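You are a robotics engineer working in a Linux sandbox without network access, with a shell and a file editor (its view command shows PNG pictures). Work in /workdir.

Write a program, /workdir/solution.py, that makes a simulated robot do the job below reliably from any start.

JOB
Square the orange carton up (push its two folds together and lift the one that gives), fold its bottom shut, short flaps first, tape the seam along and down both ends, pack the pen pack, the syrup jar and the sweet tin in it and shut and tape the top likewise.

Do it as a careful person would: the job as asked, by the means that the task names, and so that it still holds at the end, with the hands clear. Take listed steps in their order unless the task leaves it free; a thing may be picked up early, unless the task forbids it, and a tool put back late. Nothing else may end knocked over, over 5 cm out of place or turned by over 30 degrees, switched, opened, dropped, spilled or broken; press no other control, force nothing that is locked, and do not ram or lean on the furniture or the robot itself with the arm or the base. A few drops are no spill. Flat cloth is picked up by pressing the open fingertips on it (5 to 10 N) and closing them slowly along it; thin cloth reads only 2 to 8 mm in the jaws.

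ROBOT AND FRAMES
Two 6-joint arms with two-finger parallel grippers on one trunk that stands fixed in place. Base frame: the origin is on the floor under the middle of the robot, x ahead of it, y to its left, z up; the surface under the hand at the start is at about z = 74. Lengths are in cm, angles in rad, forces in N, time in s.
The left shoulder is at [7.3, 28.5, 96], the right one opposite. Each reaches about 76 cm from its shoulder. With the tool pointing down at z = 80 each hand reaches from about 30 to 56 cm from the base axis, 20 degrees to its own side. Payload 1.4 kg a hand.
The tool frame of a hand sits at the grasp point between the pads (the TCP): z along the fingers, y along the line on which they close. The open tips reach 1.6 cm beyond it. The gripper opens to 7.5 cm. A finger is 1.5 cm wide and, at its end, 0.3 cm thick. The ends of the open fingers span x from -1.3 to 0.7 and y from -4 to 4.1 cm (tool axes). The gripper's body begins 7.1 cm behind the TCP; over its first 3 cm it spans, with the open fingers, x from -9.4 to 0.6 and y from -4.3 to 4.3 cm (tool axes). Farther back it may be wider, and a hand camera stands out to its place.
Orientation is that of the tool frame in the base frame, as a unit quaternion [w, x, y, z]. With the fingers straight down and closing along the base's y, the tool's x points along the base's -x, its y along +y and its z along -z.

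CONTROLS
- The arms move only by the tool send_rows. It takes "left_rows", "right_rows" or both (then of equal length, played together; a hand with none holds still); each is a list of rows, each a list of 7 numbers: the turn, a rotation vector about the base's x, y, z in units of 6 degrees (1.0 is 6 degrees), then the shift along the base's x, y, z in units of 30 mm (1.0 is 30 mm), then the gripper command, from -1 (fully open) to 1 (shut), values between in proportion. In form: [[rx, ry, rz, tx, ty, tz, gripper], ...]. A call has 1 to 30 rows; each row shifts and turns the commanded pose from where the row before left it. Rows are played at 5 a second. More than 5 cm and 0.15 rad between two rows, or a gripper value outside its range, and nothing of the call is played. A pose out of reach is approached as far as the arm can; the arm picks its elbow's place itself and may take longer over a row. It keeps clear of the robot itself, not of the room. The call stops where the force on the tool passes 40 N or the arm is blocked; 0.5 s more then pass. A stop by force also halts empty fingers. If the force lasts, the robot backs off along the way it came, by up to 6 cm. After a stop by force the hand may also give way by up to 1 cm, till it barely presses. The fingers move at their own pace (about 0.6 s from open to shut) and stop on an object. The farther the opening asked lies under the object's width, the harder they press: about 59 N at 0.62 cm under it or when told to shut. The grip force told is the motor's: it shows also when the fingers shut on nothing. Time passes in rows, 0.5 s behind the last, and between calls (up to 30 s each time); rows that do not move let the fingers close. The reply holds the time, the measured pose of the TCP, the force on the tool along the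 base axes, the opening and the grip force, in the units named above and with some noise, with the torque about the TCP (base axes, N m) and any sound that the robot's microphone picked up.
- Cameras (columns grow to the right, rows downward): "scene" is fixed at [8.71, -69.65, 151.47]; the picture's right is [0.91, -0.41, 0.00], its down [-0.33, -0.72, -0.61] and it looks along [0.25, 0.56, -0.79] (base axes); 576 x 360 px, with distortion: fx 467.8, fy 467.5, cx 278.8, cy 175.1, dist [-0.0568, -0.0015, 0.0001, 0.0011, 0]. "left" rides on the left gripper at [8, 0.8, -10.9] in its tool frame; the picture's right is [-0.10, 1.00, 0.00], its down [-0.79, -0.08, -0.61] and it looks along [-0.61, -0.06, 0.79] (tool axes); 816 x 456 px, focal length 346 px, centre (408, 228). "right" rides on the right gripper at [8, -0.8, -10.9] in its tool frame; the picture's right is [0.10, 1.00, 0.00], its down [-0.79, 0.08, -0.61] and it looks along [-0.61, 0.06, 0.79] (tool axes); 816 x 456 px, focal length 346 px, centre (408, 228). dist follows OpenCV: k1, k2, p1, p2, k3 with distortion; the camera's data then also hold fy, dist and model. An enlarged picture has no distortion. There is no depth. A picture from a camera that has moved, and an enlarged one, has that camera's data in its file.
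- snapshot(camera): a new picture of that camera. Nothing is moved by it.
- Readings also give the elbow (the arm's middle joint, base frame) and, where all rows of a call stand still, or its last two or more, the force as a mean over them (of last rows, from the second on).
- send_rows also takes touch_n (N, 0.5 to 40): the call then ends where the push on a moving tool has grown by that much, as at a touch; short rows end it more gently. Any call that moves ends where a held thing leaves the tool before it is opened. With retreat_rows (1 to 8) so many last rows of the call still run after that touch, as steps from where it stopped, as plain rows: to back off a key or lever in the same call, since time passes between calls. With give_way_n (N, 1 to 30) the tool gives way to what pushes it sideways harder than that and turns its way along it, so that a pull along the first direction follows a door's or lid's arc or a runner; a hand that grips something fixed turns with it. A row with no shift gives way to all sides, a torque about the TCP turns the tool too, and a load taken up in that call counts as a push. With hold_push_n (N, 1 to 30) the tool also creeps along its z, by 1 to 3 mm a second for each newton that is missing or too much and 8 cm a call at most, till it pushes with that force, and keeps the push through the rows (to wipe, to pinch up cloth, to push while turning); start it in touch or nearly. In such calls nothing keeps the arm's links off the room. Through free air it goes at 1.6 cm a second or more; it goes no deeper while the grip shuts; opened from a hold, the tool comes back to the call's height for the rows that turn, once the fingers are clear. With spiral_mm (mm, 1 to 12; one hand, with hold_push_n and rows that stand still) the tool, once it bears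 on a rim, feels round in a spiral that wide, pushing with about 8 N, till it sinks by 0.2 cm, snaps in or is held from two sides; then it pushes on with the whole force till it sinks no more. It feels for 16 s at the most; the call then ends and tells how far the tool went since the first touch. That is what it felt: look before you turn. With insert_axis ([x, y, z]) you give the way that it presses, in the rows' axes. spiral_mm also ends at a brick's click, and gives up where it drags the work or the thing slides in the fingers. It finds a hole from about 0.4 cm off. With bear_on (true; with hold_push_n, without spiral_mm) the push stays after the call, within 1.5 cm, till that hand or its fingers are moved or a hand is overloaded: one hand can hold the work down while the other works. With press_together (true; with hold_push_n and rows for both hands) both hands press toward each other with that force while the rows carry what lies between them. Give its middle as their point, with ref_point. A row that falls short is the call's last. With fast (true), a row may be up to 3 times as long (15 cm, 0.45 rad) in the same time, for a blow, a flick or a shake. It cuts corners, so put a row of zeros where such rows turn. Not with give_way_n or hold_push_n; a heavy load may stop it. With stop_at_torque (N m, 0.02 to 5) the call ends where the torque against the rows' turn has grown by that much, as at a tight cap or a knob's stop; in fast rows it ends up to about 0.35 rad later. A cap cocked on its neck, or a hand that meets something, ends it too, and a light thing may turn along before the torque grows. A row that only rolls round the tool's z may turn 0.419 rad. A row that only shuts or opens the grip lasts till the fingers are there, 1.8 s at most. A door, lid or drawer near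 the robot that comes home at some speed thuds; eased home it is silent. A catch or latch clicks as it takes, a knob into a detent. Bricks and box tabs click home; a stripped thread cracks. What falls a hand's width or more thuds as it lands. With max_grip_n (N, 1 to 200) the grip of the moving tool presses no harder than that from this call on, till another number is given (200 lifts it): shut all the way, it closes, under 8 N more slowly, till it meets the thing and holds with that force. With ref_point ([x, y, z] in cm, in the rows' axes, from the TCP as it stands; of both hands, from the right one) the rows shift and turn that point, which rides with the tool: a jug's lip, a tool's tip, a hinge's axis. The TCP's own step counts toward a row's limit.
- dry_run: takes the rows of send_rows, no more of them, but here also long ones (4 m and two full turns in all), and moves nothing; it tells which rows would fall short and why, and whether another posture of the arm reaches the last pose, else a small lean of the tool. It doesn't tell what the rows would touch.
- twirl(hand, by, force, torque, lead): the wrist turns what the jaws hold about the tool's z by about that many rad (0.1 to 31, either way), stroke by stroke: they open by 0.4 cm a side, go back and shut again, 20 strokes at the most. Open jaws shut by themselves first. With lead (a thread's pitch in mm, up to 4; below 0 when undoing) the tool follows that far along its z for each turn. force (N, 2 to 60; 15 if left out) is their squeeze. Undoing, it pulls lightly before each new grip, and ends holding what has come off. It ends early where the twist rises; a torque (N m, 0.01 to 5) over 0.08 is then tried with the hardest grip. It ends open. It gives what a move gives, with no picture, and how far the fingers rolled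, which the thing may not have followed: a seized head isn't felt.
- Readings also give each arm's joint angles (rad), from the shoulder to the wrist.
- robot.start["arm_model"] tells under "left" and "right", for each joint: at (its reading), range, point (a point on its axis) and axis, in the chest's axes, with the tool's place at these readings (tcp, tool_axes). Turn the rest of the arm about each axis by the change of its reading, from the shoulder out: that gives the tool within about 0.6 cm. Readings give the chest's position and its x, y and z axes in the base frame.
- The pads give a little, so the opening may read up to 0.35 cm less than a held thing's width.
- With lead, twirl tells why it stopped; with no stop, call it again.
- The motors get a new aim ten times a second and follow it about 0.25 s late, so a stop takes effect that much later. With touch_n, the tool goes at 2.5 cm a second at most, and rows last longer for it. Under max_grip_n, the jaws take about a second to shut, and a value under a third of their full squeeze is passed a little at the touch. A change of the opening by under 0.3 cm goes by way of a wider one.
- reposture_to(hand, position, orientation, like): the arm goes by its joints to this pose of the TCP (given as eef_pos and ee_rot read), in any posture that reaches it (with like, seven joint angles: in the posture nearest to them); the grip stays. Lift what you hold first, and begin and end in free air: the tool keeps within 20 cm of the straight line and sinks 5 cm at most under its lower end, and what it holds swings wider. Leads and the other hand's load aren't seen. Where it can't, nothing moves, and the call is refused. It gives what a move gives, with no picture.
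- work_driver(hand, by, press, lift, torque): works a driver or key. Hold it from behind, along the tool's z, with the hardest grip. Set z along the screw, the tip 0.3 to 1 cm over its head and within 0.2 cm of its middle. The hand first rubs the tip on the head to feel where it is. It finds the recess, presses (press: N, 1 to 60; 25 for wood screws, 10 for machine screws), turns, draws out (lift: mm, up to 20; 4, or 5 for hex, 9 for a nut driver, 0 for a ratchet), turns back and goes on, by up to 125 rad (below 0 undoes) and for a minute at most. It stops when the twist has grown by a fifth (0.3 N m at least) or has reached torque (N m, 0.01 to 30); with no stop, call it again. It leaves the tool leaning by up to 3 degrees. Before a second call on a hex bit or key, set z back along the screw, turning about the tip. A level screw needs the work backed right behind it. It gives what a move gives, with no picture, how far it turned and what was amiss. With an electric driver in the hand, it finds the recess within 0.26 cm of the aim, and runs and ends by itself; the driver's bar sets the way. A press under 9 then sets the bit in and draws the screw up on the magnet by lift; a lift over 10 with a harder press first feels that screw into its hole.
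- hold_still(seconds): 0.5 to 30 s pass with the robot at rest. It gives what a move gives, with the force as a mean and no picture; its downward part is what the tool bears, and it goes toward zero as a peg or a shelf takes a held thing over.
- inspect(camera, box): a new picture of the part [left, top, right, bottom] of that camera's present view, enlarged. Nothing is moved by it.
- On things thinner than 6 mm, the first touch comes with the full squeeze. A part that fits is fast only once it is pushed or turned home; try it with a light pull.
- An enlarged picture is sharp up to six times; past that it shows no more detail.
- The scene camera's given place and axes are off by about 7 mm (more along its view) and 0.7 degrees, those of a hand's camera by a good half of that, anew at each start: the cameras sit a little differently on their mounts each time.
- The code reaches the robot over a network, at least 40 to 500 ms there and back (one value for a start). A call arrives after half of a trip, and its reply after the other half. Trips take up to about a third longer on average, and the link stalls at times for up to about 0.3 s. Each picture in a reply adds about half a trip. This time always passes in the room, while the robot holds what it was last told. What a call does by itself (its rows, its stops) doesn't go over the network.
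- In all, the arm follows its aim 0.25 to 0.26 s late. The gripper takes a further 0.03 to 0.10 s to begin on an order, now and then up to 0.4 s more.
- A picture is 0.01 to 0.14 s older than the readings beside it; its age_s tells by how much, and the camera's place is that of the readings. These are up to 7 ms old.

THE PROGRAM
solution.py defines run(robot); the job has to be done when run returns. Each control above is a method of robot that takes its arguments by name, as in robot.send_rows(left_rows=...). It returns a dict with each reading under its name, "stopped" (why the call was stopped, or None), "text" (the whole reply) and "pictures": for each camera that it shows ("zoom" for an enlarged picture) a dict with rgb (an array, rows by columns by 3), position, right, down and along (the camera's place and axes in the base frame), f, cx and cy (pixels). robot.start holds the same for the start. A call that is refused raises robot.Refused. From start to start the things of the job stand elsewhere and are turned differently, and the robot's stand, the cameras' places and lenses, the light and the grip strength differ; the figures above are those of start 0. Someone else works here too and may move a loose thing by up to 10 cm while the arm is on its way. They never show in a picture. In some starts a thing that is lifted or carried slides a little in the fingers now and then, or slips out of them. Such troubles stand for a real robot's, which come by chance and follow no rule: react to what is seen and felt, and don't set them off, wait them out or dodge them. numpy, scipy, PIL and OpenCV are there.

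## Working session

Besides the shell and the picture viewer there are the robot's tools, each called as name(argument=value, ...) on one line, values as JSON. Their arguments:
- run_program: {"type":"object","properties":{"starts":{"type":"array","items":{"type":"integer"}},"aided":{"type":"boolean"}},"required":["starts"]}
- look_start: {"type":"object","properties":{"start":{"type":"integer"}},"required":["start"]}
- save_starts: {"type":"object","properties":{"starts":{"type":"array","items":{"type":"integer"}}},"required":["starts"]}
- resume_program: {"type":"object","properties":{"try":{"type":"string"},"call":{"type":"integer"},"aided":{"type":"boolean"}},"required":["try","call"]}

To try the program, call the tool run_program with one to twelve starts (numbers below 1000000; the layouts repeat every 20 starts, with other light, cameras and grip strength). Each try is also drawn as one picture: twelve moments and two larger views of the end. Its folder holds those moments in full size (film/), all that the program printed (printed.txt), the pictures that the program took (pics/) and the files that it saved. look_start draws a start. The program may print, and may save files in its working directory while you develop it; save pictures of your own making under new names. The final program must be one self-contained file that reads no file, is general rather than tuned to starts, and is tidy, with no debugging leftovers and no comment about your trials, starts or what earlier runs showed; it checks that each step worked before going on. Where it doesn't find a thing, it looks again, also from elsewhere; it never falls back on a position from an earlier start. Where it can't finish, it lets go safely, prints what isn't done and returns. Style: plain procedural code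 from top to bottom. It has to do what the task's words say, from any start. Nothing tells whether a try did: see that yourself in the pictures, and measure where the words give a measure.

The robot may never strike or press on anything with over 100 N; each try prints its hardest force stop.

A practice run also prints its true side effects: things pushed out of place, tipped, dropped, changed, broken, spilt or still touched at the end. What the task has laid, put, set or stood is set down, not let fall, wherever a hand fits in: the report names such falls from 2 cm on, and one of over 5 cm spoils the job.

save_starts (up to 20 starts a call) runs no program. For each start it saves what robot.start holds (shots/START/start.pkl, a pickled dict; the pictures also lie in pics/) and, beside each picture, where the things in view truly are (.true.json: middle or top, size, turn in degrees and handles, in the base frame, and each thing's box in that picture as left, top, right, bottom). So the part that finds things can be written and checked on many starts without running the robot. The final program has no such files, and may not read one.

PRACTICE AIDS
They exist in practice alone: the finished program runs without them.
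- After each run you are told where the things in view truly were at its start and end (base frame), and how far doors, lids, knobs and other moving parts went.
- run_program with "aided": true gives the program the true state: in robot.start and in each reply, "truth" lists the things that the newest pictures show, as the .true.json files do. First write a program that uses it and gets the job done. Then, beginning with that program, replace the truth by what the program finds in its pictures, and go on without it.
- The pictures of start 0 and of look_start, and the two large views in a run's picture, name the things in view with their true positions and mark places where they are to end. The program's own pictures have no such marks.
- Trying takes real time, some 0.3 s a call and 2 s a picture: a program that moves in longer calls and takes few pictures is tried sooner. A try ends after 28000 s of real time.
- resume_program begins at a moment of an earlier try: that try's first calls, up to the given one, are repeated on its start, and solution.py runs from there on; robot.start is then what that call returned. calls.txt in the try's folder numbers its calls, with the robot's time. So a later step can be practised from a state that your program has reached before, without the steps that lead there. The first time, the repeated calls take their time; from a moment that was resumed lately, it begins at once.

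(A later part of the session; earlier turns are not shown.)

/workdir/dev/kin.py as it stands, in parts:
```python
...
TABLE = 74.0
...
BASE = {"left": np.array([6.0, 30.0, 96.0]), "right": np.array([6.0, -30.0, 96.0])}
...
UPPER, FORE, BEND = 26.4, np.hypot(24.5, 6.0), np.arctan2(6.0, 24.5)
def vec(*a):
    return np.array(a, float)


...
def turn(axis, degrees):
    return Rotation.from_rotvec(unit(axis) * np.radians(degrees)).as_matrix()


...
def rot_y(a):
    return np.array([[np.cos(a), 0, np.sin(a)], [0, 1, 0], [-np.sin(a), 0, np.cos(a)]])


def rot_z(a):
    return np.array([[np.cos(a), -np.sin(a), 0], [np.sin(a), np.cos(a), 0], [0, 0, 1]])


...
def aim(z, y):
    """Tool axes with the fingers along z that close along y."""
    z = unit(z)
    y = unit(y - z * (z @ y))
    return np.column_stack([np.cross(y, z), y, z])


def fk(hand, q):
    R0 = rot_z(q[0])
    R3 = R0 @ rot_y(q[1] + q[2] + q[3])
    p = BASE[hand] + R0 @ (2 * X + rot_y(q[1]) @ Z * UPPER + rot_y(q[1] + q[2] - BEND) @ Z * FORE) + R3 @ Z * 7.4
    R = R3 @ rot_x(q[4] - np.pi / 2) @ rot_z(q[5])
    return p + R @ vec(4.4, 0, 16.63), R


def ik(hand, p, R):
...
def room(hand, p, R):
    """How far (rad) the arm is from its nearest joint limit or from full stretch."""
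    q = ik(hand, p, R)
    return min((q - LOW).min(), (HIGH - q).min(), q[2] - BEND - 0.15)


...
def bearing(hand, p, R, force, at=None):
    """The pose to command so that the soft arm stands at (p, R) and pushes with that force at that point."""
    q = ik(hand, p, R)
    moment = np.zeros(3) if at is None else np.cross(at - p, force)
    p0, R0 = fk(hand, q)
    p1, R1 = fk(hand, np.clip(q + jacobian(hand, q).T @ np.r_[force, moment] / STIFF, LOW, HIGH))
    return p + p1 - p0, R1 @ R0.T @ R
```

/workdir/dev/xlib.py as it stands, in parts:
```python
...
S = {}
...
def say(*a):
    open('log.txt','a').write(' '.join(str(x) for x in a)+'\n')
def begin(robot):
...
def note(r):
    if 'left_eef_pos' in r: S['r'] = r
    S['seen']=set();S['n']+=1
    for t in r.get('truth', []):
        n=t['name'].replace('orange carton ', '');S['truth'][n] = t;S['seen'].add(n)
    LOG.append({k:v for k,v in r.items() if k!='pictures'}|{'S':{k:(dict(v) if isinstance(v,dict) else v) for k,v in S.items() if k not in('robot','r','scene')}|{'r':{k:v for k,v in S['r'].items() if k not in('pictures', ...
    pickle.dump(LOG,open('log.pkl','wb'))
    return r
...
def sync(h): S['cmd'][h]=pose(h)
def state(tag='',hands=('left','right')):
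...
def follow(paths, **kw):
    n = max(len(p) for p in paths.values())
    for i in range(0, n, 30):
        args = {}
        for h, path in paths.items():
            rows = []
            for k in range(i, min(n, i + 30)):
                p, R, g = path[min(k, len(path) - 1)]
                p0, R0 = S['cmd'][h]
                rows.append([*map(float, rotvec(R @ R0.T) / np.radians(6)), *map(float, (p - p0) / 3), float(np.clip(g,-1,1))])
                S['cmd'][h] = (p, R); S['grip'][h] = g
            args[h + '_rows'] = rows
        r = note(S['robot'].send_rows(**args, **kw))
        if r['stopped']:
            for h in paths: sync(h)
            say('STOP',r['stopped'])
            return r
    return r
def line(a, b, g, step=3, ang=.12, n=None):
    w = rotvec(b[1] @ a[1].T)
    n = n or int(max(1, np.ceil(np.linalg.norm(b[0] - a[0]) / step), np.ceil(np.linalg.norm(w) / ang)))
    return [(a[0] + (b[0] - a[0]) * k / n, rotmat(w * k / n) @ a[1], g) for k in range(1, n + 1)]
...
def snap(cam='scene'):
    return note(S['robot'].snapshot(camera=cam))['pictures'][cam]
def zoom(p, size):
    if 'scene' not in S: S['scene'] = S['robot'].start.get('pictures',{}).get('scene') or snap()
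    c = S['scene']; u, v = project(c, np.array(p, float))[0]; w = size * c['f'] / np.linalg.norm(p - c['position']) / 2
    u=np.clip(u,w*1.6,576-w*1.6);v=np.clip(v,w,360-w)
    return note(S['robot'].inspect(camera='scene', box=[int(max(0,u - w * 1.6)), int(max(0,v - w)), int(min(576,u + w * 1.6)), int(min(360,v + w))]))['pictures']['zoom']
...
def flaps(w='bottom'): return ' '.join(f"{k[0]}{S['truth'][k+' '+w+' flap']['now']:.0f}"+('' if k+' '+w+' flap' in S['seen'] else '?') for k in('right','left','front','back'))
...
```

```bash
cd /workdir && cat solution.py | tail -50
```

```text
    p,R=pose(h);q=joints(h,S['r']);J=jacobian(h,q);d=(ik(h,*S['cmd'][h])-q)*STIFF
    d-=J.T@np.r_[Z*4.3,np.cross(a+Rg@(vec(2.5,-.3,0)-ROLLER)-p,Z*4.3)]
    Jp=J[:3]+np.cross(J[3:].T,a-p).T;w=1/vec(70,110,110,8,8,8)
    return np.linalg.lstsq(Jp.T*w[:,None],d*w,rcond=None)[0]
def extra():
    return [l for l in S['r']['text'].split('\n') if not l.startswith(('left_','right_','time_s','chest'))]
def clamp_axes(h,u,phi,gam=52):
    if h=='left': return aim(u*np.sin(1.0)-Z*np.cos(1.0),-u)
    n=u if h=='left' else -u;v=np.cross(Z,u);d=v*np.cos(np.radians(phi))-Z*np.sin(np.radians(phi))
    z=n*np.sin(np.radians(gam))+d*np.cos(np.radians(gam));x=unit(n-z*(n@z))
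    return np.column_stack([x,np.cross(z,x),z])
def clamp_pose(h,c,yaw,phi,half,F):
    u=heading(yaw);n=u if h=='left' else -u;R=clamp_axes(h,u,phi);p=c-n*half
    return bearing(h,p-R@vec(.6*(h=='right'),0,1.6),R,n*F+Z*min(F,.4),p)
def clamp(steps,gaps=(0,6),step=2,ang=.1):
    P={'left':[],'right':[]};a=dict(S['cmd'])
    for s in steps:
        b={h:clamp_pose(h,*s) for h in P}
        n=max(len(line(a[h],b[h],0,step,ang)) for h in P)
        for h,g in zip(P,gaps):P[h]+=line(a[h],b[h],1-g/3.75,n=n)
        a=b
    say('room',[round(min(room(h,p,R) for p,R,_ in P[h]),2) for h in P])
    return follow(P)
def leaned(yaw,t): return turn(heading(yaw+90),-t)@down(yaw)
def least_lean(h,p,yaw,lo=0):
    for t in range(lo,80,2):
        if room(h,*at(p,leaned(yaw,t)))>.15: return t
    say('no lean',p);return 60
def flaps(w='bottom'): return ' '.join(f"{k[0]}{S['truth'][k+' '+w+' flap']['now']:.0f}"+('' if k+' '+w+' flap' in S['seen'] else '?') for k in('right','left','front','back'))
def resync(h):
    by(h,[0,0,.3]);by(h,[0,0,-.3]);sync(h)
def run(robot):
    begin(robot);rng=np.random.default_rng(0);out=[]
    for k in range(420):
        while True:
            Q={}
            for h,sg in(('left',1),('right',-1)):
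                Q[h]=(vec(rng.uniform(32,46),sg*(0 if h=='left' else 1)*rng.uniform(22,24),rng.uniform(84,104)),rotmat(rng.normal(size=3)*[.5,.4,0])@turn(X,-15*sg)@turn(Y,-20)@down(rng.uniform(-130,130)))
            d=unit(Q['left'][0]+rng.normal(size=3)*3-Q['right'][0])
            if room('left',*Q['left'])>.1 and min(room('right',Q['right'][0]+d*a,Q['right'][1]) for a in(0,12,24))>.1: break
        rows={}
        for h in Q:
            p0,R0=S['cmd'][h];w=rotvec(Q[h][1]@R0.T)/np.radians(6);t=(Q[h][0]-p0)/3
            a=[[*map(float,w),*map(float,t),1.]];z=[[0]*6+[1.]]
            rows[h+'_rows']=a+z+[[0,0,0,*map(float,d*8),1.]] if h=='right' else z+a+z
        try:r=robot.dry_run(**rows)
        except robot.Refused as e: say(e);continue
        out.append((Q,d,r['text']))
        if k<4: say(r)
    pickle.dump(out,open('dry.pkl','wb'))
```

```bash
cd /workdir && python3 - <<'E'
import pickle,re,collections
D=pickle.load(open('runs/028_start18/dry.pkl','rb'))
print(len(D))
c=collections.Counter(re.sub(r'[\d.]+ (cm|rad)','N',t) for _,_,t in D)
for k,v in c.most_common(12): print(v,repr(k[:400]))
E
ls runs/025_start18 runs/025_start18/pics runs/027_start18/pics
```

```text
420
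216 'right hand would fall short: row 3 (row 3: the arm would meet the other arm; short by N and N; another posture of the arm reaches the last pose)'
200 'every row is in reach'
1 'left hand would fall short: row 2, 3 (row 2: the arm would meet the other arm; short by N and N; no clear posture reaches the last pose from here; it does with the tool turned by [-0.105, -0.227, -0.105] rad about the base axes)\nright hand would fall short: row 3 (row 3: the arm would meet the other arm; short by N and N; another posture of the arm reaches the last pose)'
1 'left hand would fall short: row 2, 3 (row 2: the arm would meet the other arm; short by N and N; no clear posture reaches the last pose from here; it does with the tool turned by [-0.262, -0.209, -0.401] rad about the base axes)\nright hand would fall short: row 3 (row 3: the arm would meet the other arm; short by N and N; another posture of the arm reaches the last pose)'
1 'left hand would fall short: row 2, 3 (row 2: the arm would meet the other arm; short by N and N; no clear posture reaches the last pose from here; it does with the tool turned by [-0.192, -0.454, -0.157] rad about the base axes)\nright hand would fall short: row 3 (row 3: the arm would meet the other arm; short by N and N; another posture of the arm reaches the last pose)'
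1 'left hand would fall short: row 2 (row 2: the arm would meet the other arm; short by N and N; no clear posture reaches the last pose from here)\nright hand would fall short: row 3 (row 3: the arm would meet the other arm; short by N and N; another posture of the arm reaches the last pose)'
runs/025_start18:
calls.txt
film
film.png
log.pkl
log.txt
pics
printed.txt
solution.py

runs/025_start18/pics:
070_scene.json
070_scene.png
087_scene.json
087_scene.png
100_scene.json
100_scene.png
101_right.json
101_right.png

runs/027_start18/pics:
094_scene.json
094_scene.png
096_scene.json
096_scene.png
107_scene.json
107_scene.png
109_scene.json
109_scene.png
110_right.json
110_right.png
```

View /workdir/start0/pics/000_scene.png

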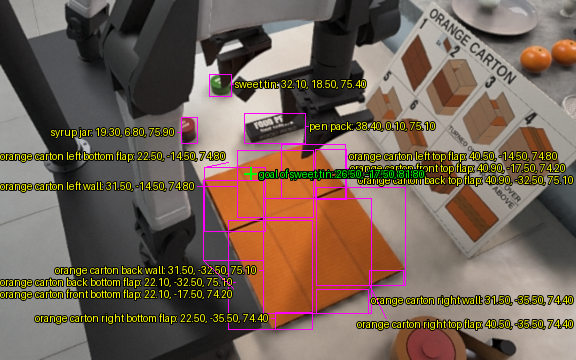

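```bash
cd /workdir && cat > dev/fitcol.py <<'E'
import pickle,re,sys
sys.path.insert(0,'/workdir/dev')
from kin import *
from scipy.optimize import least_squares
np.set_printoptions(precision=1,suppress=True,linewidth=200)
D=pickle.load(open('runs/028_start18/dry.pkl','rb'))
B=[];F=[]
def frames(h,p,R):
    q=ik(h,p,R);R0=rot_z(q[0]);el=BASE[h]+R0@(2*X+rot_y(q[1])@Z*UPPER);w4=el+R0@rot_y(q[1]+q[2]-BEND)@Z*FORE
    return p,R,w4,el
for Q,d,t in D:
    if t.startswith('left'):continue
    L=frames('left',*Q['left']);p,R=Q['right']
    if t.startswith('every'): s=24
    else:
        s=24-float(re.search(r'short by ([\d.]+) cm',t)[1]);B.append((L,frames('right',p+d*s,R),s))
    for a in (s-1.5,s-5): F.append((L,frames('right',p+d*a,R)))
print(sorted(round(b[2],1) for b in B)[::5])
def stack(A,i): return [np.array([a[i][k] for a in A]) for k in range(4)]
BL,BR,FL,FR=stack(B,0),stack(B,1),stack(F,0),stack(F,1)
def spheres(fr,x,s):
    p,R,w4,el=fr;T=x[:-2].reshape(-1,4);loc=T[:,:3]*[1,s,1]
    c=p[:,None]+np.einsum('nij,kj->nki',R,loc)
    c=np.concatenate([c,w4[:,None]]+[(w4*(1-a)+el*a)[:,None] for a in(.25,.5,.75)],1)
    return c,np.r_[T[:,3],x[-2],[x[-1]]*3]
def gap(L,Rr,x,w=False):
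    a,ra=spheres(L,x,1);b,rb=spheres(Rr,x,-1)
    g=np.linalg.norm(a[:,:,None]-b[:,None],axis=3)-ra[:,None]-rb[None]
    if w: return np.unravel_index(g.reshape(len(g),-1).argmin(1),g.shape[1:])
    return g.min((1,2))
def res(x): return np.r_[gap(BL,BR,x),np.minimum(0,gap(FL,FR,x)),.02*(x-x0)]
best=None
for seed in range(12):
    rng=np.random.default_rng(seed)
    x0=np.r_[0,3,-1,2, 0,-3,-1,2, -4,3,-9,5, -4,-3,-9,5, -4.4,0,-16,5, 8,0,-11,4, 4,0,-12,3,5,4.]
    x0=x0+rng.normal(size=len(x0))*(seed>0)*1.5
    r=least_squares(res,x0,loss='soft_l1',f_scale=.5,max_nfev=60)
    if best is None or r.cost<best.cost: best=r
x=best.x;g=gap(BL,BR,x);print(best.cost,x[:-2].reshape(-1,4),x[-2:],np.percentile(g,[0,5,25,50,75,95,100]))
i,j=gap(BL,BR,x,True);print(np.bincount(np.r_[i,j]))
E
time python3 dev/fitcol.py
```

```text
[-0.1, 3.5, 4.7, 6.4, 6.9, 7.3, 9.0, 9.5, 10.0, 10.3, 10.7, 11.3, 12.1, 12.5, 12.9, 13.2, 13.7, 14.1, 14.3, 14.6, 14.8, 15.0, 15.5, 15.9, 16.4, 16.5, 16.7, 17.1, 17.6, 18.1, 18.8, 19.4, 19.8, 20.1, 20.9, 21.1, 21.4, 21.6, 22.1, 22.2, 22.5, 22.8, 23.1, 23.7]
74.18222775745916 [[ -2.3   0.2  -1.9   1. ]
 [  3.2  -3.5  -3.4   0.7]
 [ -5.8   4.7  -3.8   1. ]
 [ -6.5  -5.7  -5.7   0.9]
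 [ -4.6   0.  -17.4   6.7]
 [  8.    2.  -10.6   0.6]
 [-15.8  14.9 -21.8  -1. ]] [1.3 3.8] [-2.6 -1.2 -0.4  0.2  1.1  2.8  4.6]
[ 28  28  20  51 258  39   7   0   0   1]
real	1m35.107s
user	2m4.002s
sys	0m16.803s
```

```bash
cd /workdir && ls pics v | head -60; ls runs/00[1-4]*/pics; python3 -c "
import json
d=json.load(open('shots/18/pics/000_scene.true.json')) if 0 else None
import glob;print(glob.glob('shots/18/**',recursive=True))"
```

```text
pics:

v:
a.png
all0.png
all1.png
runs/002_start1/pics:
000_left.json
000_left.png
000_right.json
000_right.png
000_scene.json
000_scene.png

runs/003_start5/pics:
000_left.json
000_left.png
000_right.json
000_right.png
000_scene.json
000_scene.png
001_zoom.json
001_zoom.png
002_zoom.json
002_zoom.png
003_zoom.json
003_zoom.png
004_zoom.json
004_zoom.png

runs/004_start5/pics:
000_left.json
000_left.png
000_right.json
000_right.png
000_scene.json
000_scene.png
012_right.json
012_right.png
['shots/18/', 'shots/18/start.pkl', 'shots/18/pics', 'shots/18/pics/000_scene.png', 'shots/18/pics/000_left.json', 'shots/18/pics/000_left.png', 'shots/18/pics/000_scene.json', 'shots/18/pics/000_scene.true.json', 'shots/18/pics/000_right.true.json', 'shots/18/pics/000_right.png', 'shots/18/pics/000_left.true.json', 'shots/18/pics/000_right.json']
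```

```bash
cd /workdir && ./sheet 3 2 0 4 1.3 && python3 -c "
import json
d=json.load(open('shots/0/pics/000_scene.true.json'))
for t in d['things']: print({k:v for k,v in t.items() if k not in ('box',)})
print([k for k in d])"
```

```text
/workdir/runs/003_start5 4
{'name': 'orange carton', 'centre': [31.5, -17.5, 74.2], 'size': [21.0, 11.1, 0.4], 'yaw': -90.0, 'tilt': 0, 'foot_top_z': [74.0, 74.3]}
{'name': 'pen pack', 'centre': [38.4, 0.1, 75.1], 'size': [13.0, 4.5, 2.2], 'yaw': -3.0, 'tilt': 0, 'foot_top_z': [74.0, 76.2]}
{'name': 'orange carton inside', 'top': [26.5, -17.5, 81.8], 'size': [19.8, 13.8], 'yaw': -90.0}
{'name': 'syrup jar', 'centre': [19.3, 6.8, 75.9], 'size': [4.8, 4.8, 3.8], 'yaw': 12.0, 'tilt': 0, 'foot_top_z': [74.0, 77.8]}
{'name': 'sweet tin', 'centre': [32.1, 18.5, 75.4], 'size': [5.2, 5.2, 2.8], 'yaw': 17.0, 'tilt': 0, 'foot_top_z': [74.0, 76.8]}
{'name': 'orange carton back wall', 'centre': [31.5, -32.5, 75.1], 'moves': 'turns', 'axis': [-1.0, 0.0, 0.0], 'pivot': [31.5, -43.0, 74.9], 'now': 178.0, 'shut_open': [90.0, 0.0]}
{'name': 'orange carton left bottom flap', 'centre': [22.5, -14.5, 74.8], 'handles': [[19.5, -16.9, 74.9]], 'moves': 'turns', 'axis': [0.0, -1.0, 0.03], 'pivot': [26.3, -14.5, 74.8], 'now': 0.0, 'shut_open': [90.0, 0.0]}
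{'name': 'orange carton left wall', 'centre': [31.5, -14.5, 74.8], 'moves': 'turns', 'axis': [-1.0, 0.0, 0.0], 'pivot': [31.5, -22.0, 74.9], 'now': 2.0, 'shut_open': [90.0, 0.0]}
{'name': 'orange carton back bottom flap', 'centre': [22.1, -32.5, 75.1], 'handles': [[19.1, -35.9, 75.1]], 'moves': 'turns', 'axis': [0.0, -1.0, 0.0], 'pivot': [25.9, -32.5, 75.1], 'now': 0.0, 'shut_open': [90.0, 0.0]}
{'name': 'orange carton right wall', 'centre': [31.5, -35.5, 74.4], 'moves': 'turns', 'axis': [-1.0, 0.0, 0.0], 'pivot': [31.5, -28.0, 74.3], 'now': 2.0, 'shut_open': [90.0, 0.0]}
{'name': 'orange carton back top flap', 'centre': [40.9, -32.5, 75.1], 'handles': [[43.9, -32.5, 75.1]], 'moves': 'turns', 'axis': [0.0, 1.0, 0.0], 'pivot': [37.1, -32.5, 75.1], 'now': 0.0, 'shut_open': [90.0, 0.0]}
{'name': 'orange carton front bottom flap', 'centre': [22.1, -17.5, 74.2], 'handles': [[19.1, -14.1, 74.2]], 'moves': 'turns', 'axis': [0.0, 1.0, 0.0], 'pivot': [25.9, -17.5, 74.2], 'now': 0.0, 'shut_open': [90.0, 0.0]}
{'name': 'orange carton front top flap', 'centre': [40.9, -17.5, 74.2], 'handles': [[43.9, -17.5, 74.2]], 'moves': 'turns', 'axis': [0.0, -1.0, 0.0], 'pivot': [37.1, -17.5, 74.2], 'now': 0.0, 'shut_open': [90.0, 0.0]}
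{'name': 'orange carton left top flap', 'centre': [40.5, -14.5, 74.8], 'handles': [[43.5, -14.5, 74.8]], 'moves': 'turns', 'axis': [0.0, 1.0, -0.03], 'pivot': [36.7, -14.5, 74.8], 'now': 0.0, 'shut_open': [90.0, 0.0]}
{'name': 'orange carton right bottom flap', 'centre': [22.5, -35.5, 74.4], 'handles': [[19.5, -33.1, 74.4]], 'moves': 'turns', 'axis': [0.0, 1.0, -0.03], 'pivot': [26.3, -35.5, 74.4], 'now': -0.0, 'shut_open': [90.0, 0.0]}
{'name': 'orange carton right top flap', 'centre': [40.5, -35.5, 74.4], 'handles': [[43.5, -35.5, 74.4]], 'moves': 'turns', 'axis': [0.0, -1.0, 0.03], 'pivot': [36.7, -35.5, 74.4], 'now': -0.0, 'shut_open': [90.0, 0.0]}
['time_s', 'things']
```

View /workdir/v/a.png

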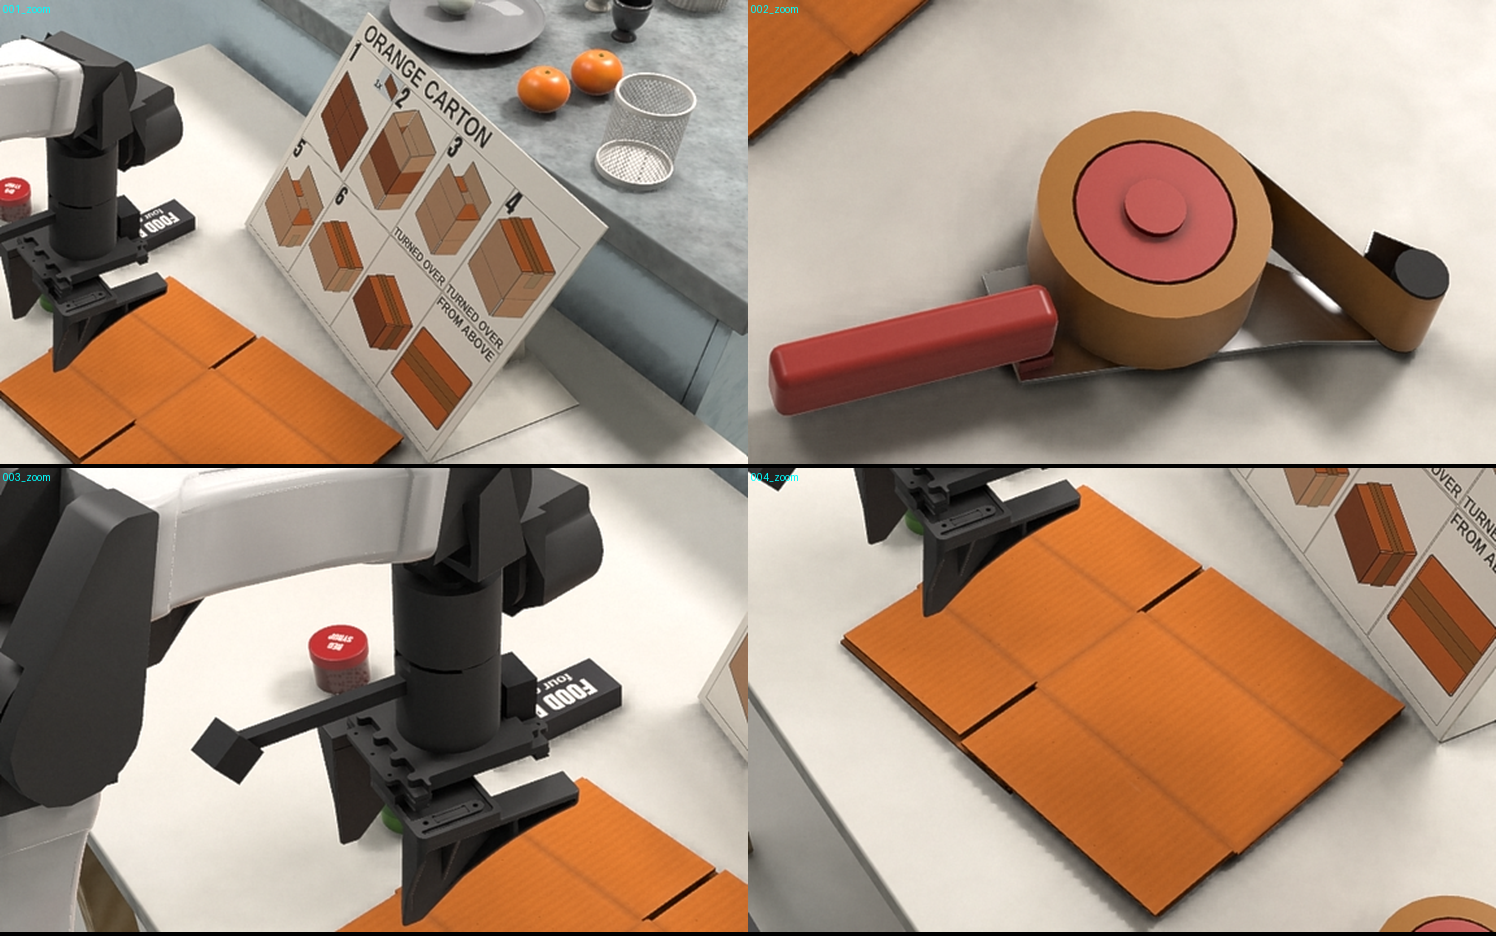

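```bash
cd /workdir && cat > dev/geo.py <<'E'
import sys
sys.path.insert(0,'/workdir/dev')
from kin import *
np.set_printoptions(precision=2,suppress=True,linewidth=200)
def heading(deg): return vec(np.cos(np.radians(deg)), np.sin(np.radians(deg)), 0)
def down(yaw): return turn(Z, yaw) @ aim(-Z, Y)
def slant(way,lean,yaw):
    "fingers lean so that the tips point toward heading 'way'; yaw as for down()"
    return turn(heading(way+90),-lean)@down(yaw)
def at(p,R): return (p-R[:,2]*1.6,R)
def seg(a,b,n): return [vec(*a)+(vec(*b)-vec(*a))*k/(n-1) for k in range(n)]
def hand_points(h,gap=0):
    s=1 if h=='left' else -1;P=[]
    for y in(-4.3,0,4.3): P+=[(*p,0) for p in seg((-9.4,y,-7.1),(.6,y,-7.1),5)]
    for sy in(-1,1):
        P+=[(*p,0) for p in seg((.6,sy*(gap/2+.5),-2.5),(.6,sy*min(gap/2+2,4.3),-7),3)]
        P+=[(*p,0) for p in seg((-2.5,sy*(gap/2+.5),-2.5),(-6,sy*min(gap/2+2,4.3),-7),3)]
    P+=[(8,.8*s,-10.9,1.8),(5,0,-12,.6),(2,0,-13,.6),(-4.4,0,-12,3.2),(-4.4,0,-16.6,4.2)]
    return np.array(P,float)
def links(h,p,R):
    q=ik(h,p,R);R0=rot_z(q[0]);el=BASE[h]+R0@(2*X+rot_y(q[1])@Z*UPPER);w4=el+R0@rot_y(q[1]+q[2]-BEND)@Z*FORE
    return el,w4
def body(h,p,R,gap=0):
    H=hand_points(h,gap);el,w4=links(h,p,R)
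    return np.vstack([np.c_[p+H[:,:3]@R.T,H[:,3]]]+[[*(w4*(1-a)+el*a),4] for a in(0,.2,.4,.6,.8,1)])
def panel_gap(B,panels):
    m=99
    for o,a,b in panels:
        d=B[:,:3]-o;u=np.clip(d@a/(a@a),0,1);v=np.clip(d@b/(b@b),0,1)
        m=min(m,(np.linalg.norm(d-u[:,None]*a-v[:,None]*b,axis=1)-B[:,3]).min())
    return m
def carton(c,seam,top,near=0,far=0,left=0,right=0):
    "c: xy; top: z of the long flaps' hinge"
    s,w=heading(seam),heading(seam+90);c=vec(c[0],c[1],top);out=[]
    for n,t,dn,dt,a,dz in((-s,w,10.5,7.5,near,-.35),(s,w,10.5,7.5,far,-.35),(w,s,7.5,10.5,left,0),(-w,s,7.5,10.5,right,0)):
        o=c+n*dn-t*dt+Z*dz;a=np.radians(a)
        out+=[(o,t*2*dt,Z*(TABLE-o[2])),(o,t*2*dt,7.5*(Z*np.cos(a)-n*np.sin(a)))]
    return out
def guard(h,p,R):
    s=1 if h=='left' else -1;el,w4=links(h,p,R)
    T=np.array([(0,0,0,1),(-1,0,-3,1.5),(-8,4,-7.5,1.8),(-8,-4,-7.5,1.8),(-1,4,-7.5,1.8),(-1,-4,-7.5,1.8),(-4.4,0,-9,5),(-4.6,0,-17.4,7),(8,.8*s,-10.9,2),(4,0,-12,1.5)])
    return np.vstack([np.c_[p+T[:,:3]@R.T,T[:,3]]]+[[*(w4*(1-a)+el*a),4.5] for a in(0,.25,.5,.75,1)])
def apart(A,B): return (np.linalg.norm(A[:,None,:3]-B[None,:,:3],axis=2)-A[:,None,3]-B[None,:,3]).min()
E
cat > dev/s1.py <<'E'
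from geo import *
import itertools
c=vec(38.85,-4.4,0);seam=14;top=float(sys.argv[1]);s=heading(seam)
res={}
for h,sg in(('right',-1),('left',1),('right',1),('left',-1)):
    out=[]
    for way,lean,yaw in itertools.product(range(-120,121,20),range(0,51,10),range(-165,166,15)):
        if lean==0 and way: continue
        R=slant(way,lean,yaw);m=9;g=99;G=[]
        for a,r in((-20,6),(45,5.5),(90,5),(125,4)):
            p=c+s*sg*10.5+Z*(top-.35)+r*(Z*np.cos(np.radians(a))-s*sg*np.sin(np.radians(a)))
            m=min(m,room(h,*at(p,R)))
            if m<.1:break
            g=min(g,panel_gap(body(h,*at(p,R)),carton(c,seam,top,max(a,0),max(a,0))[4:]));G.append(guard(h,*at(p,R)))
        else:
            if g>1: out.append((m,g,way,lean,yaw,G))
    res[h,sg]=sorted(out,key=lambda o:-min(o[0]*8,o[1]))[:60];print(h,sg,len(out))
for sg in(1,-1):
    P=[]
    for a in res['left',sg]:
        for b in res['right',-sg]:
            d=min(apart(x,y) for x,y in zip(a[5],b[5]));P.append((min(a[0]*8,a[1],b[0]*8,b[1],d)+.01*d,d,a[:5],b[:5]))
    for x in sorted(P,key=lambda x:-x[0])[:5]: print(sg,np.array([x[0],x[1],*x[2],*x[3]]))
E
cd dev; time python3 s1.py 92.65
```

```text
right -1 128
left 1 16
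right 1 19
left -1 123
1 [  1.52   2.25   0.48   1.5    0.    40.     0.     0.38   1.81  60.    50.   135.  ]
1 [   1.52    4.17    0.55    1.48  -40.     30.   -105.      0.32    1.5    20.     50.    150.  ]
1 [  1.51   6.44   0.25   1.45 -60.    30.   -90.     0.32   1.5   20.    50.   150.  ]
1 [   1.51    2.79    0.55    1.48  -40.     30.   -105.      0.35    1.69   20.     40.    150.  ]
1 [   1.5     2.13    0.55    1.48  -40.     30.   -105.      0.57    1.5    20.     50.    105.  ]
-1 [   1.81    1.92    0.32    1.79    0.     50.   -165.      0.35    2.75   20.     30.     15.  ]
-1 [   1.71    1.7     0.54    2.3     0.     50.   -150.      0.32    2.05   20.     30.     30.  ]
-1 [   1.71    2.06    0.8     1.69  -20.     50.   -120.      0.32    2.05   20.     30.     30.  ]
-1 [   1.7     1.68    0.32    1.79    0.     50.   -165.      0.32    2.05   20.     30.     30.  ]
-1 [   1.61    1.59    0.8     1.69  -20.     50.   -120.      0.81    2.08   20.     40.     30.  ]
real	0m4.299s
user	0m4.393s
sys	0m0.060s
```

```bash
cd /workdir && python3 - <<'E'
s=open('dev/xlib.py').read()
s=s.replace("""        if r['stopped']:
            for h in paths: sync(h)
            say('STOP',r['stopped'])""","""        short=[(k,r[k]) for k in r if 'out of reach' in k]
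        if r['stopped'] or short:
            for h in paths: sync(h)
            say('STOP',r['stopped'],short)""")
s+='''
def slant(way,lean,yaw): return turn(heading(way+90),-lean)@down(yaw)
def both(steps,gaps=None,step=3,ang=.12,**kw):
    "steps: list of {hand:(p,R)}"
    hs=[h for h in BASE if any(h in s for s in steps)];P={h:[] for h in hs};a=dict(S['cmd'])
    for s in steps:
        b={h:s.get(h,a[h]) for h in hs};n=max(len(line(a[h],b[h],0,step,ang)) for h in hs)
        for h in hs: P[h]+=line(a[h],b[h],1-gaps[h]/3.75 if gaps and h in gaps else S['grip'][h],n=n)
        a=b
    m=[round(min(room(h,p,R) for p,R,_ in P[h]),2) for h in P]
    if min(m)<.05: say('room',m)
    return follow(P,**kw)
def swing(goals,gaps=None):
    "joint-space move"
    q0={h:ik(h,*S['cmd'][h]) for h in goals};q1={h:ik(h,*goals[h]) for h in goals}
    n=int(max(np.abs(q1[h]-q0[h]).max() for h in goals)/.1)+1
    return both([{h:fk(h,q0[h]+(q1[h]-q0[h])*k/n) for h in goals} for k in range(1,n+1)],gaps,step=4.5,ang=.145)
'''
open('dev/xlib.py','w').write(s)
E
cat runs/025_start18/log.txt | head -5; sed -n 50,60p runs/025_start18/calls.txt | cut -c1-150
./mk 25 57 <<'E'
def run(robot):
    begin(robot);sync('left');sync('right');state('start')
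    c=vec(38.85,-4.4,92.3);s=heading(14)
    R={'left':slant(-40,30,-105),'right':slant(30,45,110)};sg={'left':1,'right':-1}
    def P(h,a,r): return c+s*sg[h]*10.5+r*(Z*np.cos(np.radians(a))-s*sg[h]*np.sin(np.radians(a)))
    swing({h:at(P(h,-12,12),R[h]) for h in R},{'left':0,'right':0});state('above')
    both([{h:at(P(h,-28,6.5),R[h]) for h in R}]);zoom(c,36);state(flaps())
    for k in ([(-10,6),(10,5.8),(30,5.6)],[(45,5.5),(60,5.3)],[(75,5.2),(90,5)],[(105,5),(120,4.5)]):
        both([{h:at(P(h,a,r),R[h]) for h in R} for a,r in k],step=1);zoom(c,36);state(flaps())
    both([{h:at(P(h,a,r),R[h]) for h in R} for a,r in ((90,4),(40,6),(0,11))],step=2);zoom(c,36);state(flaps())
E
```

```text
58 pre t36 r1 l0 f0 b0 R(24.6 -8.0 99.0) F(-0.7 -0.7 1.4)  ft=2 rb=1 rw=92 C(36.7 3.0 87.1)-166,90
59 a30 t36 r3 l0 f0 b0 R(30.3 -6.6 98.7) F(0.5 0.3 -0.8)  ft=1 rb=3 rw=87 C(40.4 4.2 87.1)-165,90
60 a60 t30 r3 l0 f0 b0 R(32.2 -6.1 96.5) F(0.2 0.2 -0.8)  ft=1 rb=3 rw=84 C(43.2 5.2 87.1)-164,90
61 a90 t20 r6 l0 f0 b0 R(33.0 -5.8 94.4) F(0.4 0.4 -2.9)  ft=1 rb=6 rw=82 C(45.7 6.1 87.1)-164,90
62 a110 t14 r12 l0 f0 b0 R(33.1 -5.8 94.1) F(-0.1 1.7 -8.3)  ft=1 rb=12 rw=82 C(45.7 6.1 87.1)-164,90
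50 76.3 s send_rows
51 78.7 s send_rows
52 78.8 s snapshot
53 83.9 s send_rows
54 84.8 s send_rows
55 85.6 s send_rows
56 86.4 s send_rows
57 87.3 s send_rows
58 88.9 s send_rows
59 90.8 s send_rows
60 92.0 s send_rows
```

resume_program(try="025_start18", call=57, aided=true)

```text
start 18: the program ran to its end; ended at 104 s after 13 calls; force stops 0; side effects: none; picture: runs/029_start18/film.png
truly, at the start (base frame, cm): orange carton middle [33.8, -3.1, 74.2], turned -76.0 degrees; pen pack middle [52.5, 2.1, 75.1], turned -57.0 degrees; orange carton inside top [29.0, -4.3, 81.8], turned -76.0 degrees; syrup jar middle [55.7, 31.8, 75.9], turned -92.0 degrees; sweet tin middle [44.6, 18.7, 75.4], turned 117.0 degrees; orange carton back wall middle [37.5, -17.7, 75.1], turned to 178.0 degrees (shut 90.0, open 0.0); orange carton back bottom flap middle [28.4, -20.0, 75.1], turned to 0.0 degrees (shut 90.0, open 0.0); orange carton front bottom flap middle [24.7, -5.4, 74.2], turned to 0.0 degrees (shut 90.0, open 0.0); orange carton left wall middle [33.1, -0.2, 74.8], turned to 2.0 degrees (shut 90.0, open 0.0); orange carton left bottom flap middle [24.3, -2.4, 74.8], turned to 0.0 degrees (shut 90.0, open 0.0); orange carton right wall middle [38.2, -20.6, 74.4], turned to 2.0 degrees (shut 90.0, open 0.0); orange carton right bottom flap middle [29.5, -22.8, 74.4], turned to -0.0 degrees (shut 90.0, open 0.0); orange carton back top flap middle [46.6, -15.4, 75.1], turned to 0.0 degrees (shut 90.0, open 0.0); orange carton front top flap middle [42.9, -0.8, 74.2], turned to 0.0 degrees (shut 90.0, open 0.0); orange carton left top flap middle [41.8, 2.0, 74.8], turned to 0.0 degrees (shut 90.0, open 0.0); orange carton right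 top flap middle [46.9, -18.4, 74.4], turned to -0.0 degrees (shut 90.0, open 0.0)
truly, at the end (base frame, cm): orange carton middle [34.9, 3.3, 87.1], turned -165.0 degrees; pen pack middle [52.6, 2.2, 75.1], turned -58.0 degrees; orange carton inside top [36.9, -4.1, 92.1], turned -165.0 degrees; syrup jar middle [55.7, 31.8, 75.9], turned -92.0 degrees; sweet tin middle [44.6, 18.7, 75.4], turned 117.0 degrees; orange carton right bottom flap middle [29.1, -6.3, 94.8], turned to 50.0 degrees (shut 90.0, open 0.0); orange carton left bottom flap middle [45.3, -1.8, 95.8], turned to 25.7 degrees (shut 90.0, open 0.0); orange carton back bottom flap middle [38.2, -11.7, 96.5], turned to -0.0 degrees (shut 90.0, open 0.0); orange carton front bottom flap middle [34.9, 3.4, 96.5], turned to -1.4 degrees (shut 90.0, open 0.0); orange carton right wall middle [26.3, -7.0, 87.1], turned to 87.2 degrees (shut 90.0, open 0.0); orange carton left wall middle [46.9, -1.4, 87.1], turned to 87.2 degrees (shut 90.0, open 0.0); orange carton back wall middle [38.2, -11.7, 87.1], turned to 92.8 degrees (shut 90.0, open 0.0); orange carton right top flap middle [26.3, -6.9, 78.2], turned to 0.1 degrees (shut 90.0, open 0.0); orange carton left top flap middle [46.9, -1.4, 78.2], turned to 0.0 degrees (shut 90.0, open 0.0); orange carton back top flap middle [38.2, -11.6, 77.8], turned to 0.7 degrees (shut 90.0, open 0.0); orange carton front top flap middle [34.9, 3.3, 77.8], turned to 0.2 degrees (shut 90.0, open 0.0)
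truly, parts that move: orange carton back wall turns from 90 (shut) to 0 (open) degrees: 178 at the start, 87.9 to 178 on the way, 92.8 at the end; orange carton back bottom flap turns from 90 (shut) to 0 (open) degrees: 0 at the start, 0 to 0 on the way, -0 at the end; orange carton front bottom flap turns from 90 (shut) to 0 (open) degrees: 0 at the start, -1.5 to 0 on the way, -1.4 at the end; orange carton left wall turns from 90 (shut) to 0 (open) degrees: 2 at the start, 2 to 92.1 on the way, 87.2 at the end; orange carton left bottom flap turns from 90 (shut) to 0 (open) degrees: 0 at the start, 0 to 52.6 on the way, 25.7 at the end; orange carton right wall turns from 90 (shut) to 0 (open) degrees: 2 at the start, 2 to 92.1 on the way, 87.2 at the end; orange carton right bottom flap turns from 90 (shut) to 0 (open) degrees: -0 at the start, -0 to 97.3 on the way, 50 at the end; orange carton back top flap turns from 90 (shut) to 0 (open) degrees: 0 at the start, 0 to 0.9 on the way, 0.7 at the end
```

```bash
cd /workdir && ./lg; ./sheet - 3 0 9 0.9
```

```text
57 start L(32.0 20.2 97.9) F(-0.1 0.2 0.1)  R(25.6 -20.9 97.5) F(-0.1 0.2 -0.0)  ft=2 rb=1 rw=92 C(36.7 3.0 87.1)-166,90
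room [np.float64(-0.12), np.float64(0.71)]
STOP None [('left hand out of reach, approached as far as the arm can', "row 19 (row 19: the arm can't take that pose from this posture; short by 0.9 cm and 0.052 rad)")]
58 above L(52.1 3.5 110.9) F(0.6 -0.3 0.1)  R(25.9 -10.6 103.7) F(0.3 0.2 -0.3)  ft=2 rb=1 rw=92 C(36.7 3.0 87.1)-166,90
60 r1 l-0 f0 b0 L(51.4 -0.6 99.1) F(-0.3 0.1 0.5)  R(24.7 -8.4 99.4) F(1.8 0.8 -1.6)  ft=2 rb=1 rw=92 C(36.7 3.0 87.1)-166,90
62 r35 l23 f0 b0 L(47.7 -1.4 99.2) F(-3.9 -1.1 0.5)  R(29.9 -7.2 98.3) F(4.8 2.1 -3.8)  bt=1 ft=1 lb=23 rb=35 rw=87 C(37.2 3.1 87.1)-166,90
64 r64 l44 f0 b0 L(45.7 -2.0 97.7) F(-2.0 -1.7 -1.6)  R(31.8 -6.7 96.4) F(5.6 2.5 -4.7)  bt=1 ft=1 lb=44 rb=64 rw=88 C(37.3 3.2 87.1)-166,90
66 r86 l50 f-0 b0 L(46.0 -2.8 96.6) F(-1.9 -1.5 -4.1)  R(32.8 -6.2 94.6) F(4.1 2.0 -5.0)  bt=1 lb=50 rb=86 rw=89 C(37.4 3.2 87.1)-167,90
68 r97 l53 f-2 b0 L(47.1 -3.2 95.4) F(-0.4 -1.4 -6.4)  R(32.8 -5.7 93.4) F(-0.6 0.3 -4.0)  bt=1 fb=-2 lb=53 rb=97 rw=89 C(37.4 3.1 87.1)-167,90
70 r50 l26 f-1 b-0 L(48.3 -1.4 104.7) F(0.1 -0.3 -0.3)  R(27.8 -7.4 104.0) F(-2.5 -0.9 1.6)  bt=1 fb=-1 lb=26 rb=50 rw=87 C(34.9 3.3 87.1)-165,90
70 103.9 s inspect
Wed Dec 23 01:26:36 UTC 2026
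/workdir/runs/029_start18 6
```

View /workdir/v/a.png

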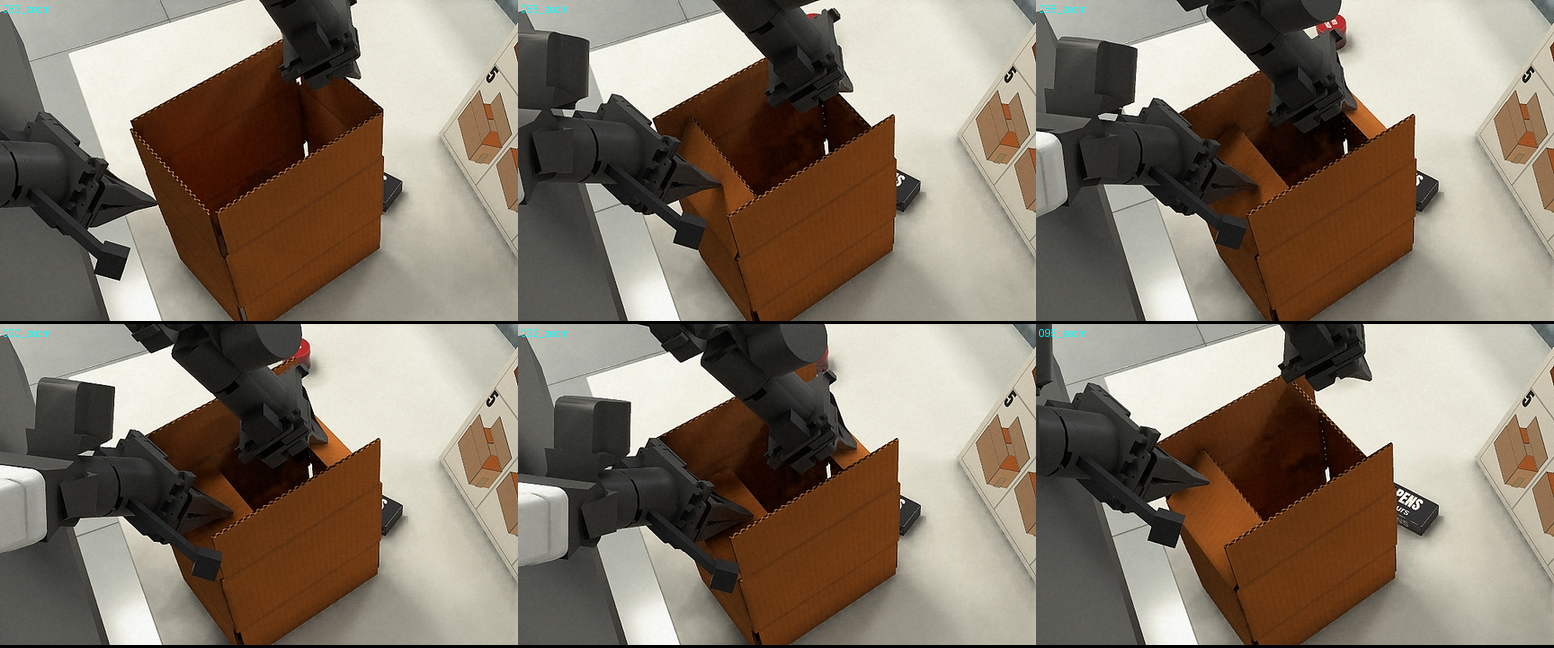

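```bash
cd /workdir && ./mk 29 70 <<'E'
def run(robot):
    begin(robot)
    H=vec(26.3,-7,92.3);s=heading(15);h='right'
    def P(a,r): return H+r*(Z*np.cos(np.radians(a))+s*np.sin(np.radians(a)))
    def N(a): return P(a+90,1)-H
    def cmd(a,r,F,lean): R=slant(15,lean,15);return bearing(h,*at(P(a,r),R),N(a)*F,P(a,r))
    swing({'left':(vec(36,18,104),slant(-20,20,-60)),h:cmd(35,8.5,0,15)});state('above')
    both([{h:cmd(45,6.3,0,15)}]);zoom(H+s*8,30);state(flaps(),[h])
    for k in ([(60,6.3,2,10),(90,6.3,4.5,0)],[(105,6.3,4.8,0),(120,6.3,5,0)],[(135,6.3,5,0)],[(150,6.3,5.5,-5)],[(165,6.3,6,-10)]):
        both([{h:cmd(*x)} for x in k],step=1);zoom(H+s*8,30);state(flaps(),[h])
    both([{h:cmd(*x)} for x in ((130,6,0,0),(90,6,0,0),(40,7,0,10),(10,10,0,20))],step=1.5);zoom(H+s*8,30);state(flaps(),[h])
    note(robot.hold_still(seconds=10));snap();state(flaps(),[h])
    note(robot.hold_still(seconds=30));snap();state(flaps(),[h])
E
```

```text
(no output)
```

resume_program(try="029_start18", call=70, aided=true)

```text
start 18: the program ran to its end; ended at 162 s after 19 calls; force stops 0; side effects: none; picture: runs/030_start18/film.png
truly, at the start (base frame, cm): orange carton middle [33.8, -3.1, 74.2], turned -76.0 degrees; pen pack middle [52.5, 2.1, 75.1], turned -57.0 degrees; orange carton inside top [29.0, -4.3, 81.8], turned -76.0 degrees; syrup jar middle [55.7, 31.8, 75.9], turned -92.0 degrees; sweet tin middle [44.6, 18.7, 75.4], turned 117.0 degrees; orange carton back wall middle [37.5, -17.7, 75.1], turned to 178.0 degrees (shut 90.0, open 0.0); orange carton back bottom flap middle [28.4, -20.0, 75.1], turned to 0.0 degrees (shut 90.0, open 0.0); orange carton front bottom flap middle [24.7, -5.4, 74.2], turned to 0.0 degrees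 (shut 90.0, open 0.0); orange carton left wall middle [33.1, -0.2, 74.8], turned to 2.0 degrees (shut 90.0, open 0.0); orange carton left bottom flap middle [24.3, -2.4, 74.8], turned to 0.0 degrees (shut 90.0, open 0.0); orange carton right wall middle [38.2, -20.6, 74.4], turned to 2.0 degrees (shut 90.0, open 0.0); orange carton right bottom flap middle [29.5, -22.8, 74.4], turned to -0.0 degrees (shut 90.0, open 0.0); orange carton back top flap middle [46.6, -15.4, 75.1], turned to 0.0 degrees (shut 90.0, open 0.0); orange carton front top flap middle [42.9, -0.8, 74.2], turned to 0.0 degrees (shut 90.0, open 0.0); orange carton left top flap middle [41.8, 2.0, 74.8], turned to 0.0 degrees (shut 90.0, open 0.0); orange carton right top flap middle [46.9, -18.4, 74.4], turned to -0.0 degrees (shut 90.0, open 0.0)
truly, at the end (base frame, cm): orange carton middle [32.0, 1.6, 87.1], turned -166.0 degrees; pen pack middle [52.6, 2.2, 75.1], turned -58.0 degrees; orange carton inside top [33.9, -5.9, 92.1], turned -166.0 degrees; syrup jar middle [55.7, 31.8, 75.9], turned -92.0 degrees; sweet tin middle [44.6, 18.7, 75.4], turned 117.0 degrees; orange carton right bottom flap middle [26.9, -7.8, 93.0], turned to 80.4 degrees (shut 90.0, open 0.0); orange carton front bottom flap middle [32.0, 1.7, 96.5], turned to -1.4 degrees (shut 90.0, open 0.0); orange carton back bottom flap middle [35.2, -13.5, 96.5], turned to -0.1 degrees (shut 90.0, open 0.0); orange carton right wall middle [23.3, -8.6, 87.1], turned to 87.4 degrees (shut 90.0, open 0.0); orange carton left bottom flap middle [42.7, -3.6, 95.9], turned to 19.1 degrees (shut 90.0, open 0.0); orange carton back wall middle [35.2, -13.5, 87.1], turned to 92.6 degrees (shut 90.0, open 0.0); orange carton left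 wall middle [44.0, -3.3, 87.1], turned to 87.4 degrees (shut 90.0, open 0.0); orange carton right top flap middle [23.3, -8.6, 78.2], turned to 0.1 degrees (shut 90.0, open 0.0); orange carton front top flap middle [32.0, 1.5, 77.8], turned to 0.3 degrees (shut 90.0, open 0.0); orange carton back top flap middle [35.2, -13.4, 77.8], turned to 0.8 degrees (shut 90.0, open 0.0); orange carton left top flap middle [44.0, -3.3, 78.2], turned to 0.0 degrees (shut 90.0, open 0.0)
truly, parts that move: orange carton back wall turns from 90 (shut) to 0 (open) degrees: 178 at the start, 87.9 to 178 on the way, 92.6 at the end; orange carton back bottom flap turns from 90 (shut) to 0 (open) degrees: 0 at the start, -0.1 to 0 on the way, -0.1 at the end; orange carton front bottom flap turns from 90 (shut) to 0 (open) degrees: 0 at the start, -1.5 to 0 on the way, -1.4 at the end; orange carton left wall turns from 90 (shut) to 0 (open) degrees: 2 at the start, 2 to 92.1 on the way, 87.4 at the end; orange carton left bottom flap turns from 90 (shut) to 0 (open) degrees: 0 at the start, 0 to 52.6 on the way, 19.1 at the end; orange carton right wall turns from 90 (shut) to 0 (open) degrees: 2 at the start, 2 to 92.1 on the way, 87.4 at the end; orange carton right bottom flap turns from 90 (shut) to 0 (open) degrees: -0 at the start, -0 to 141.8 on the way, 80.4 at the end; orange carton back top flap turns from 90 (shut) to 0 (open) degrees: 0 at the start, 0 to 0.9 on the way, 0.8 at the end
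```

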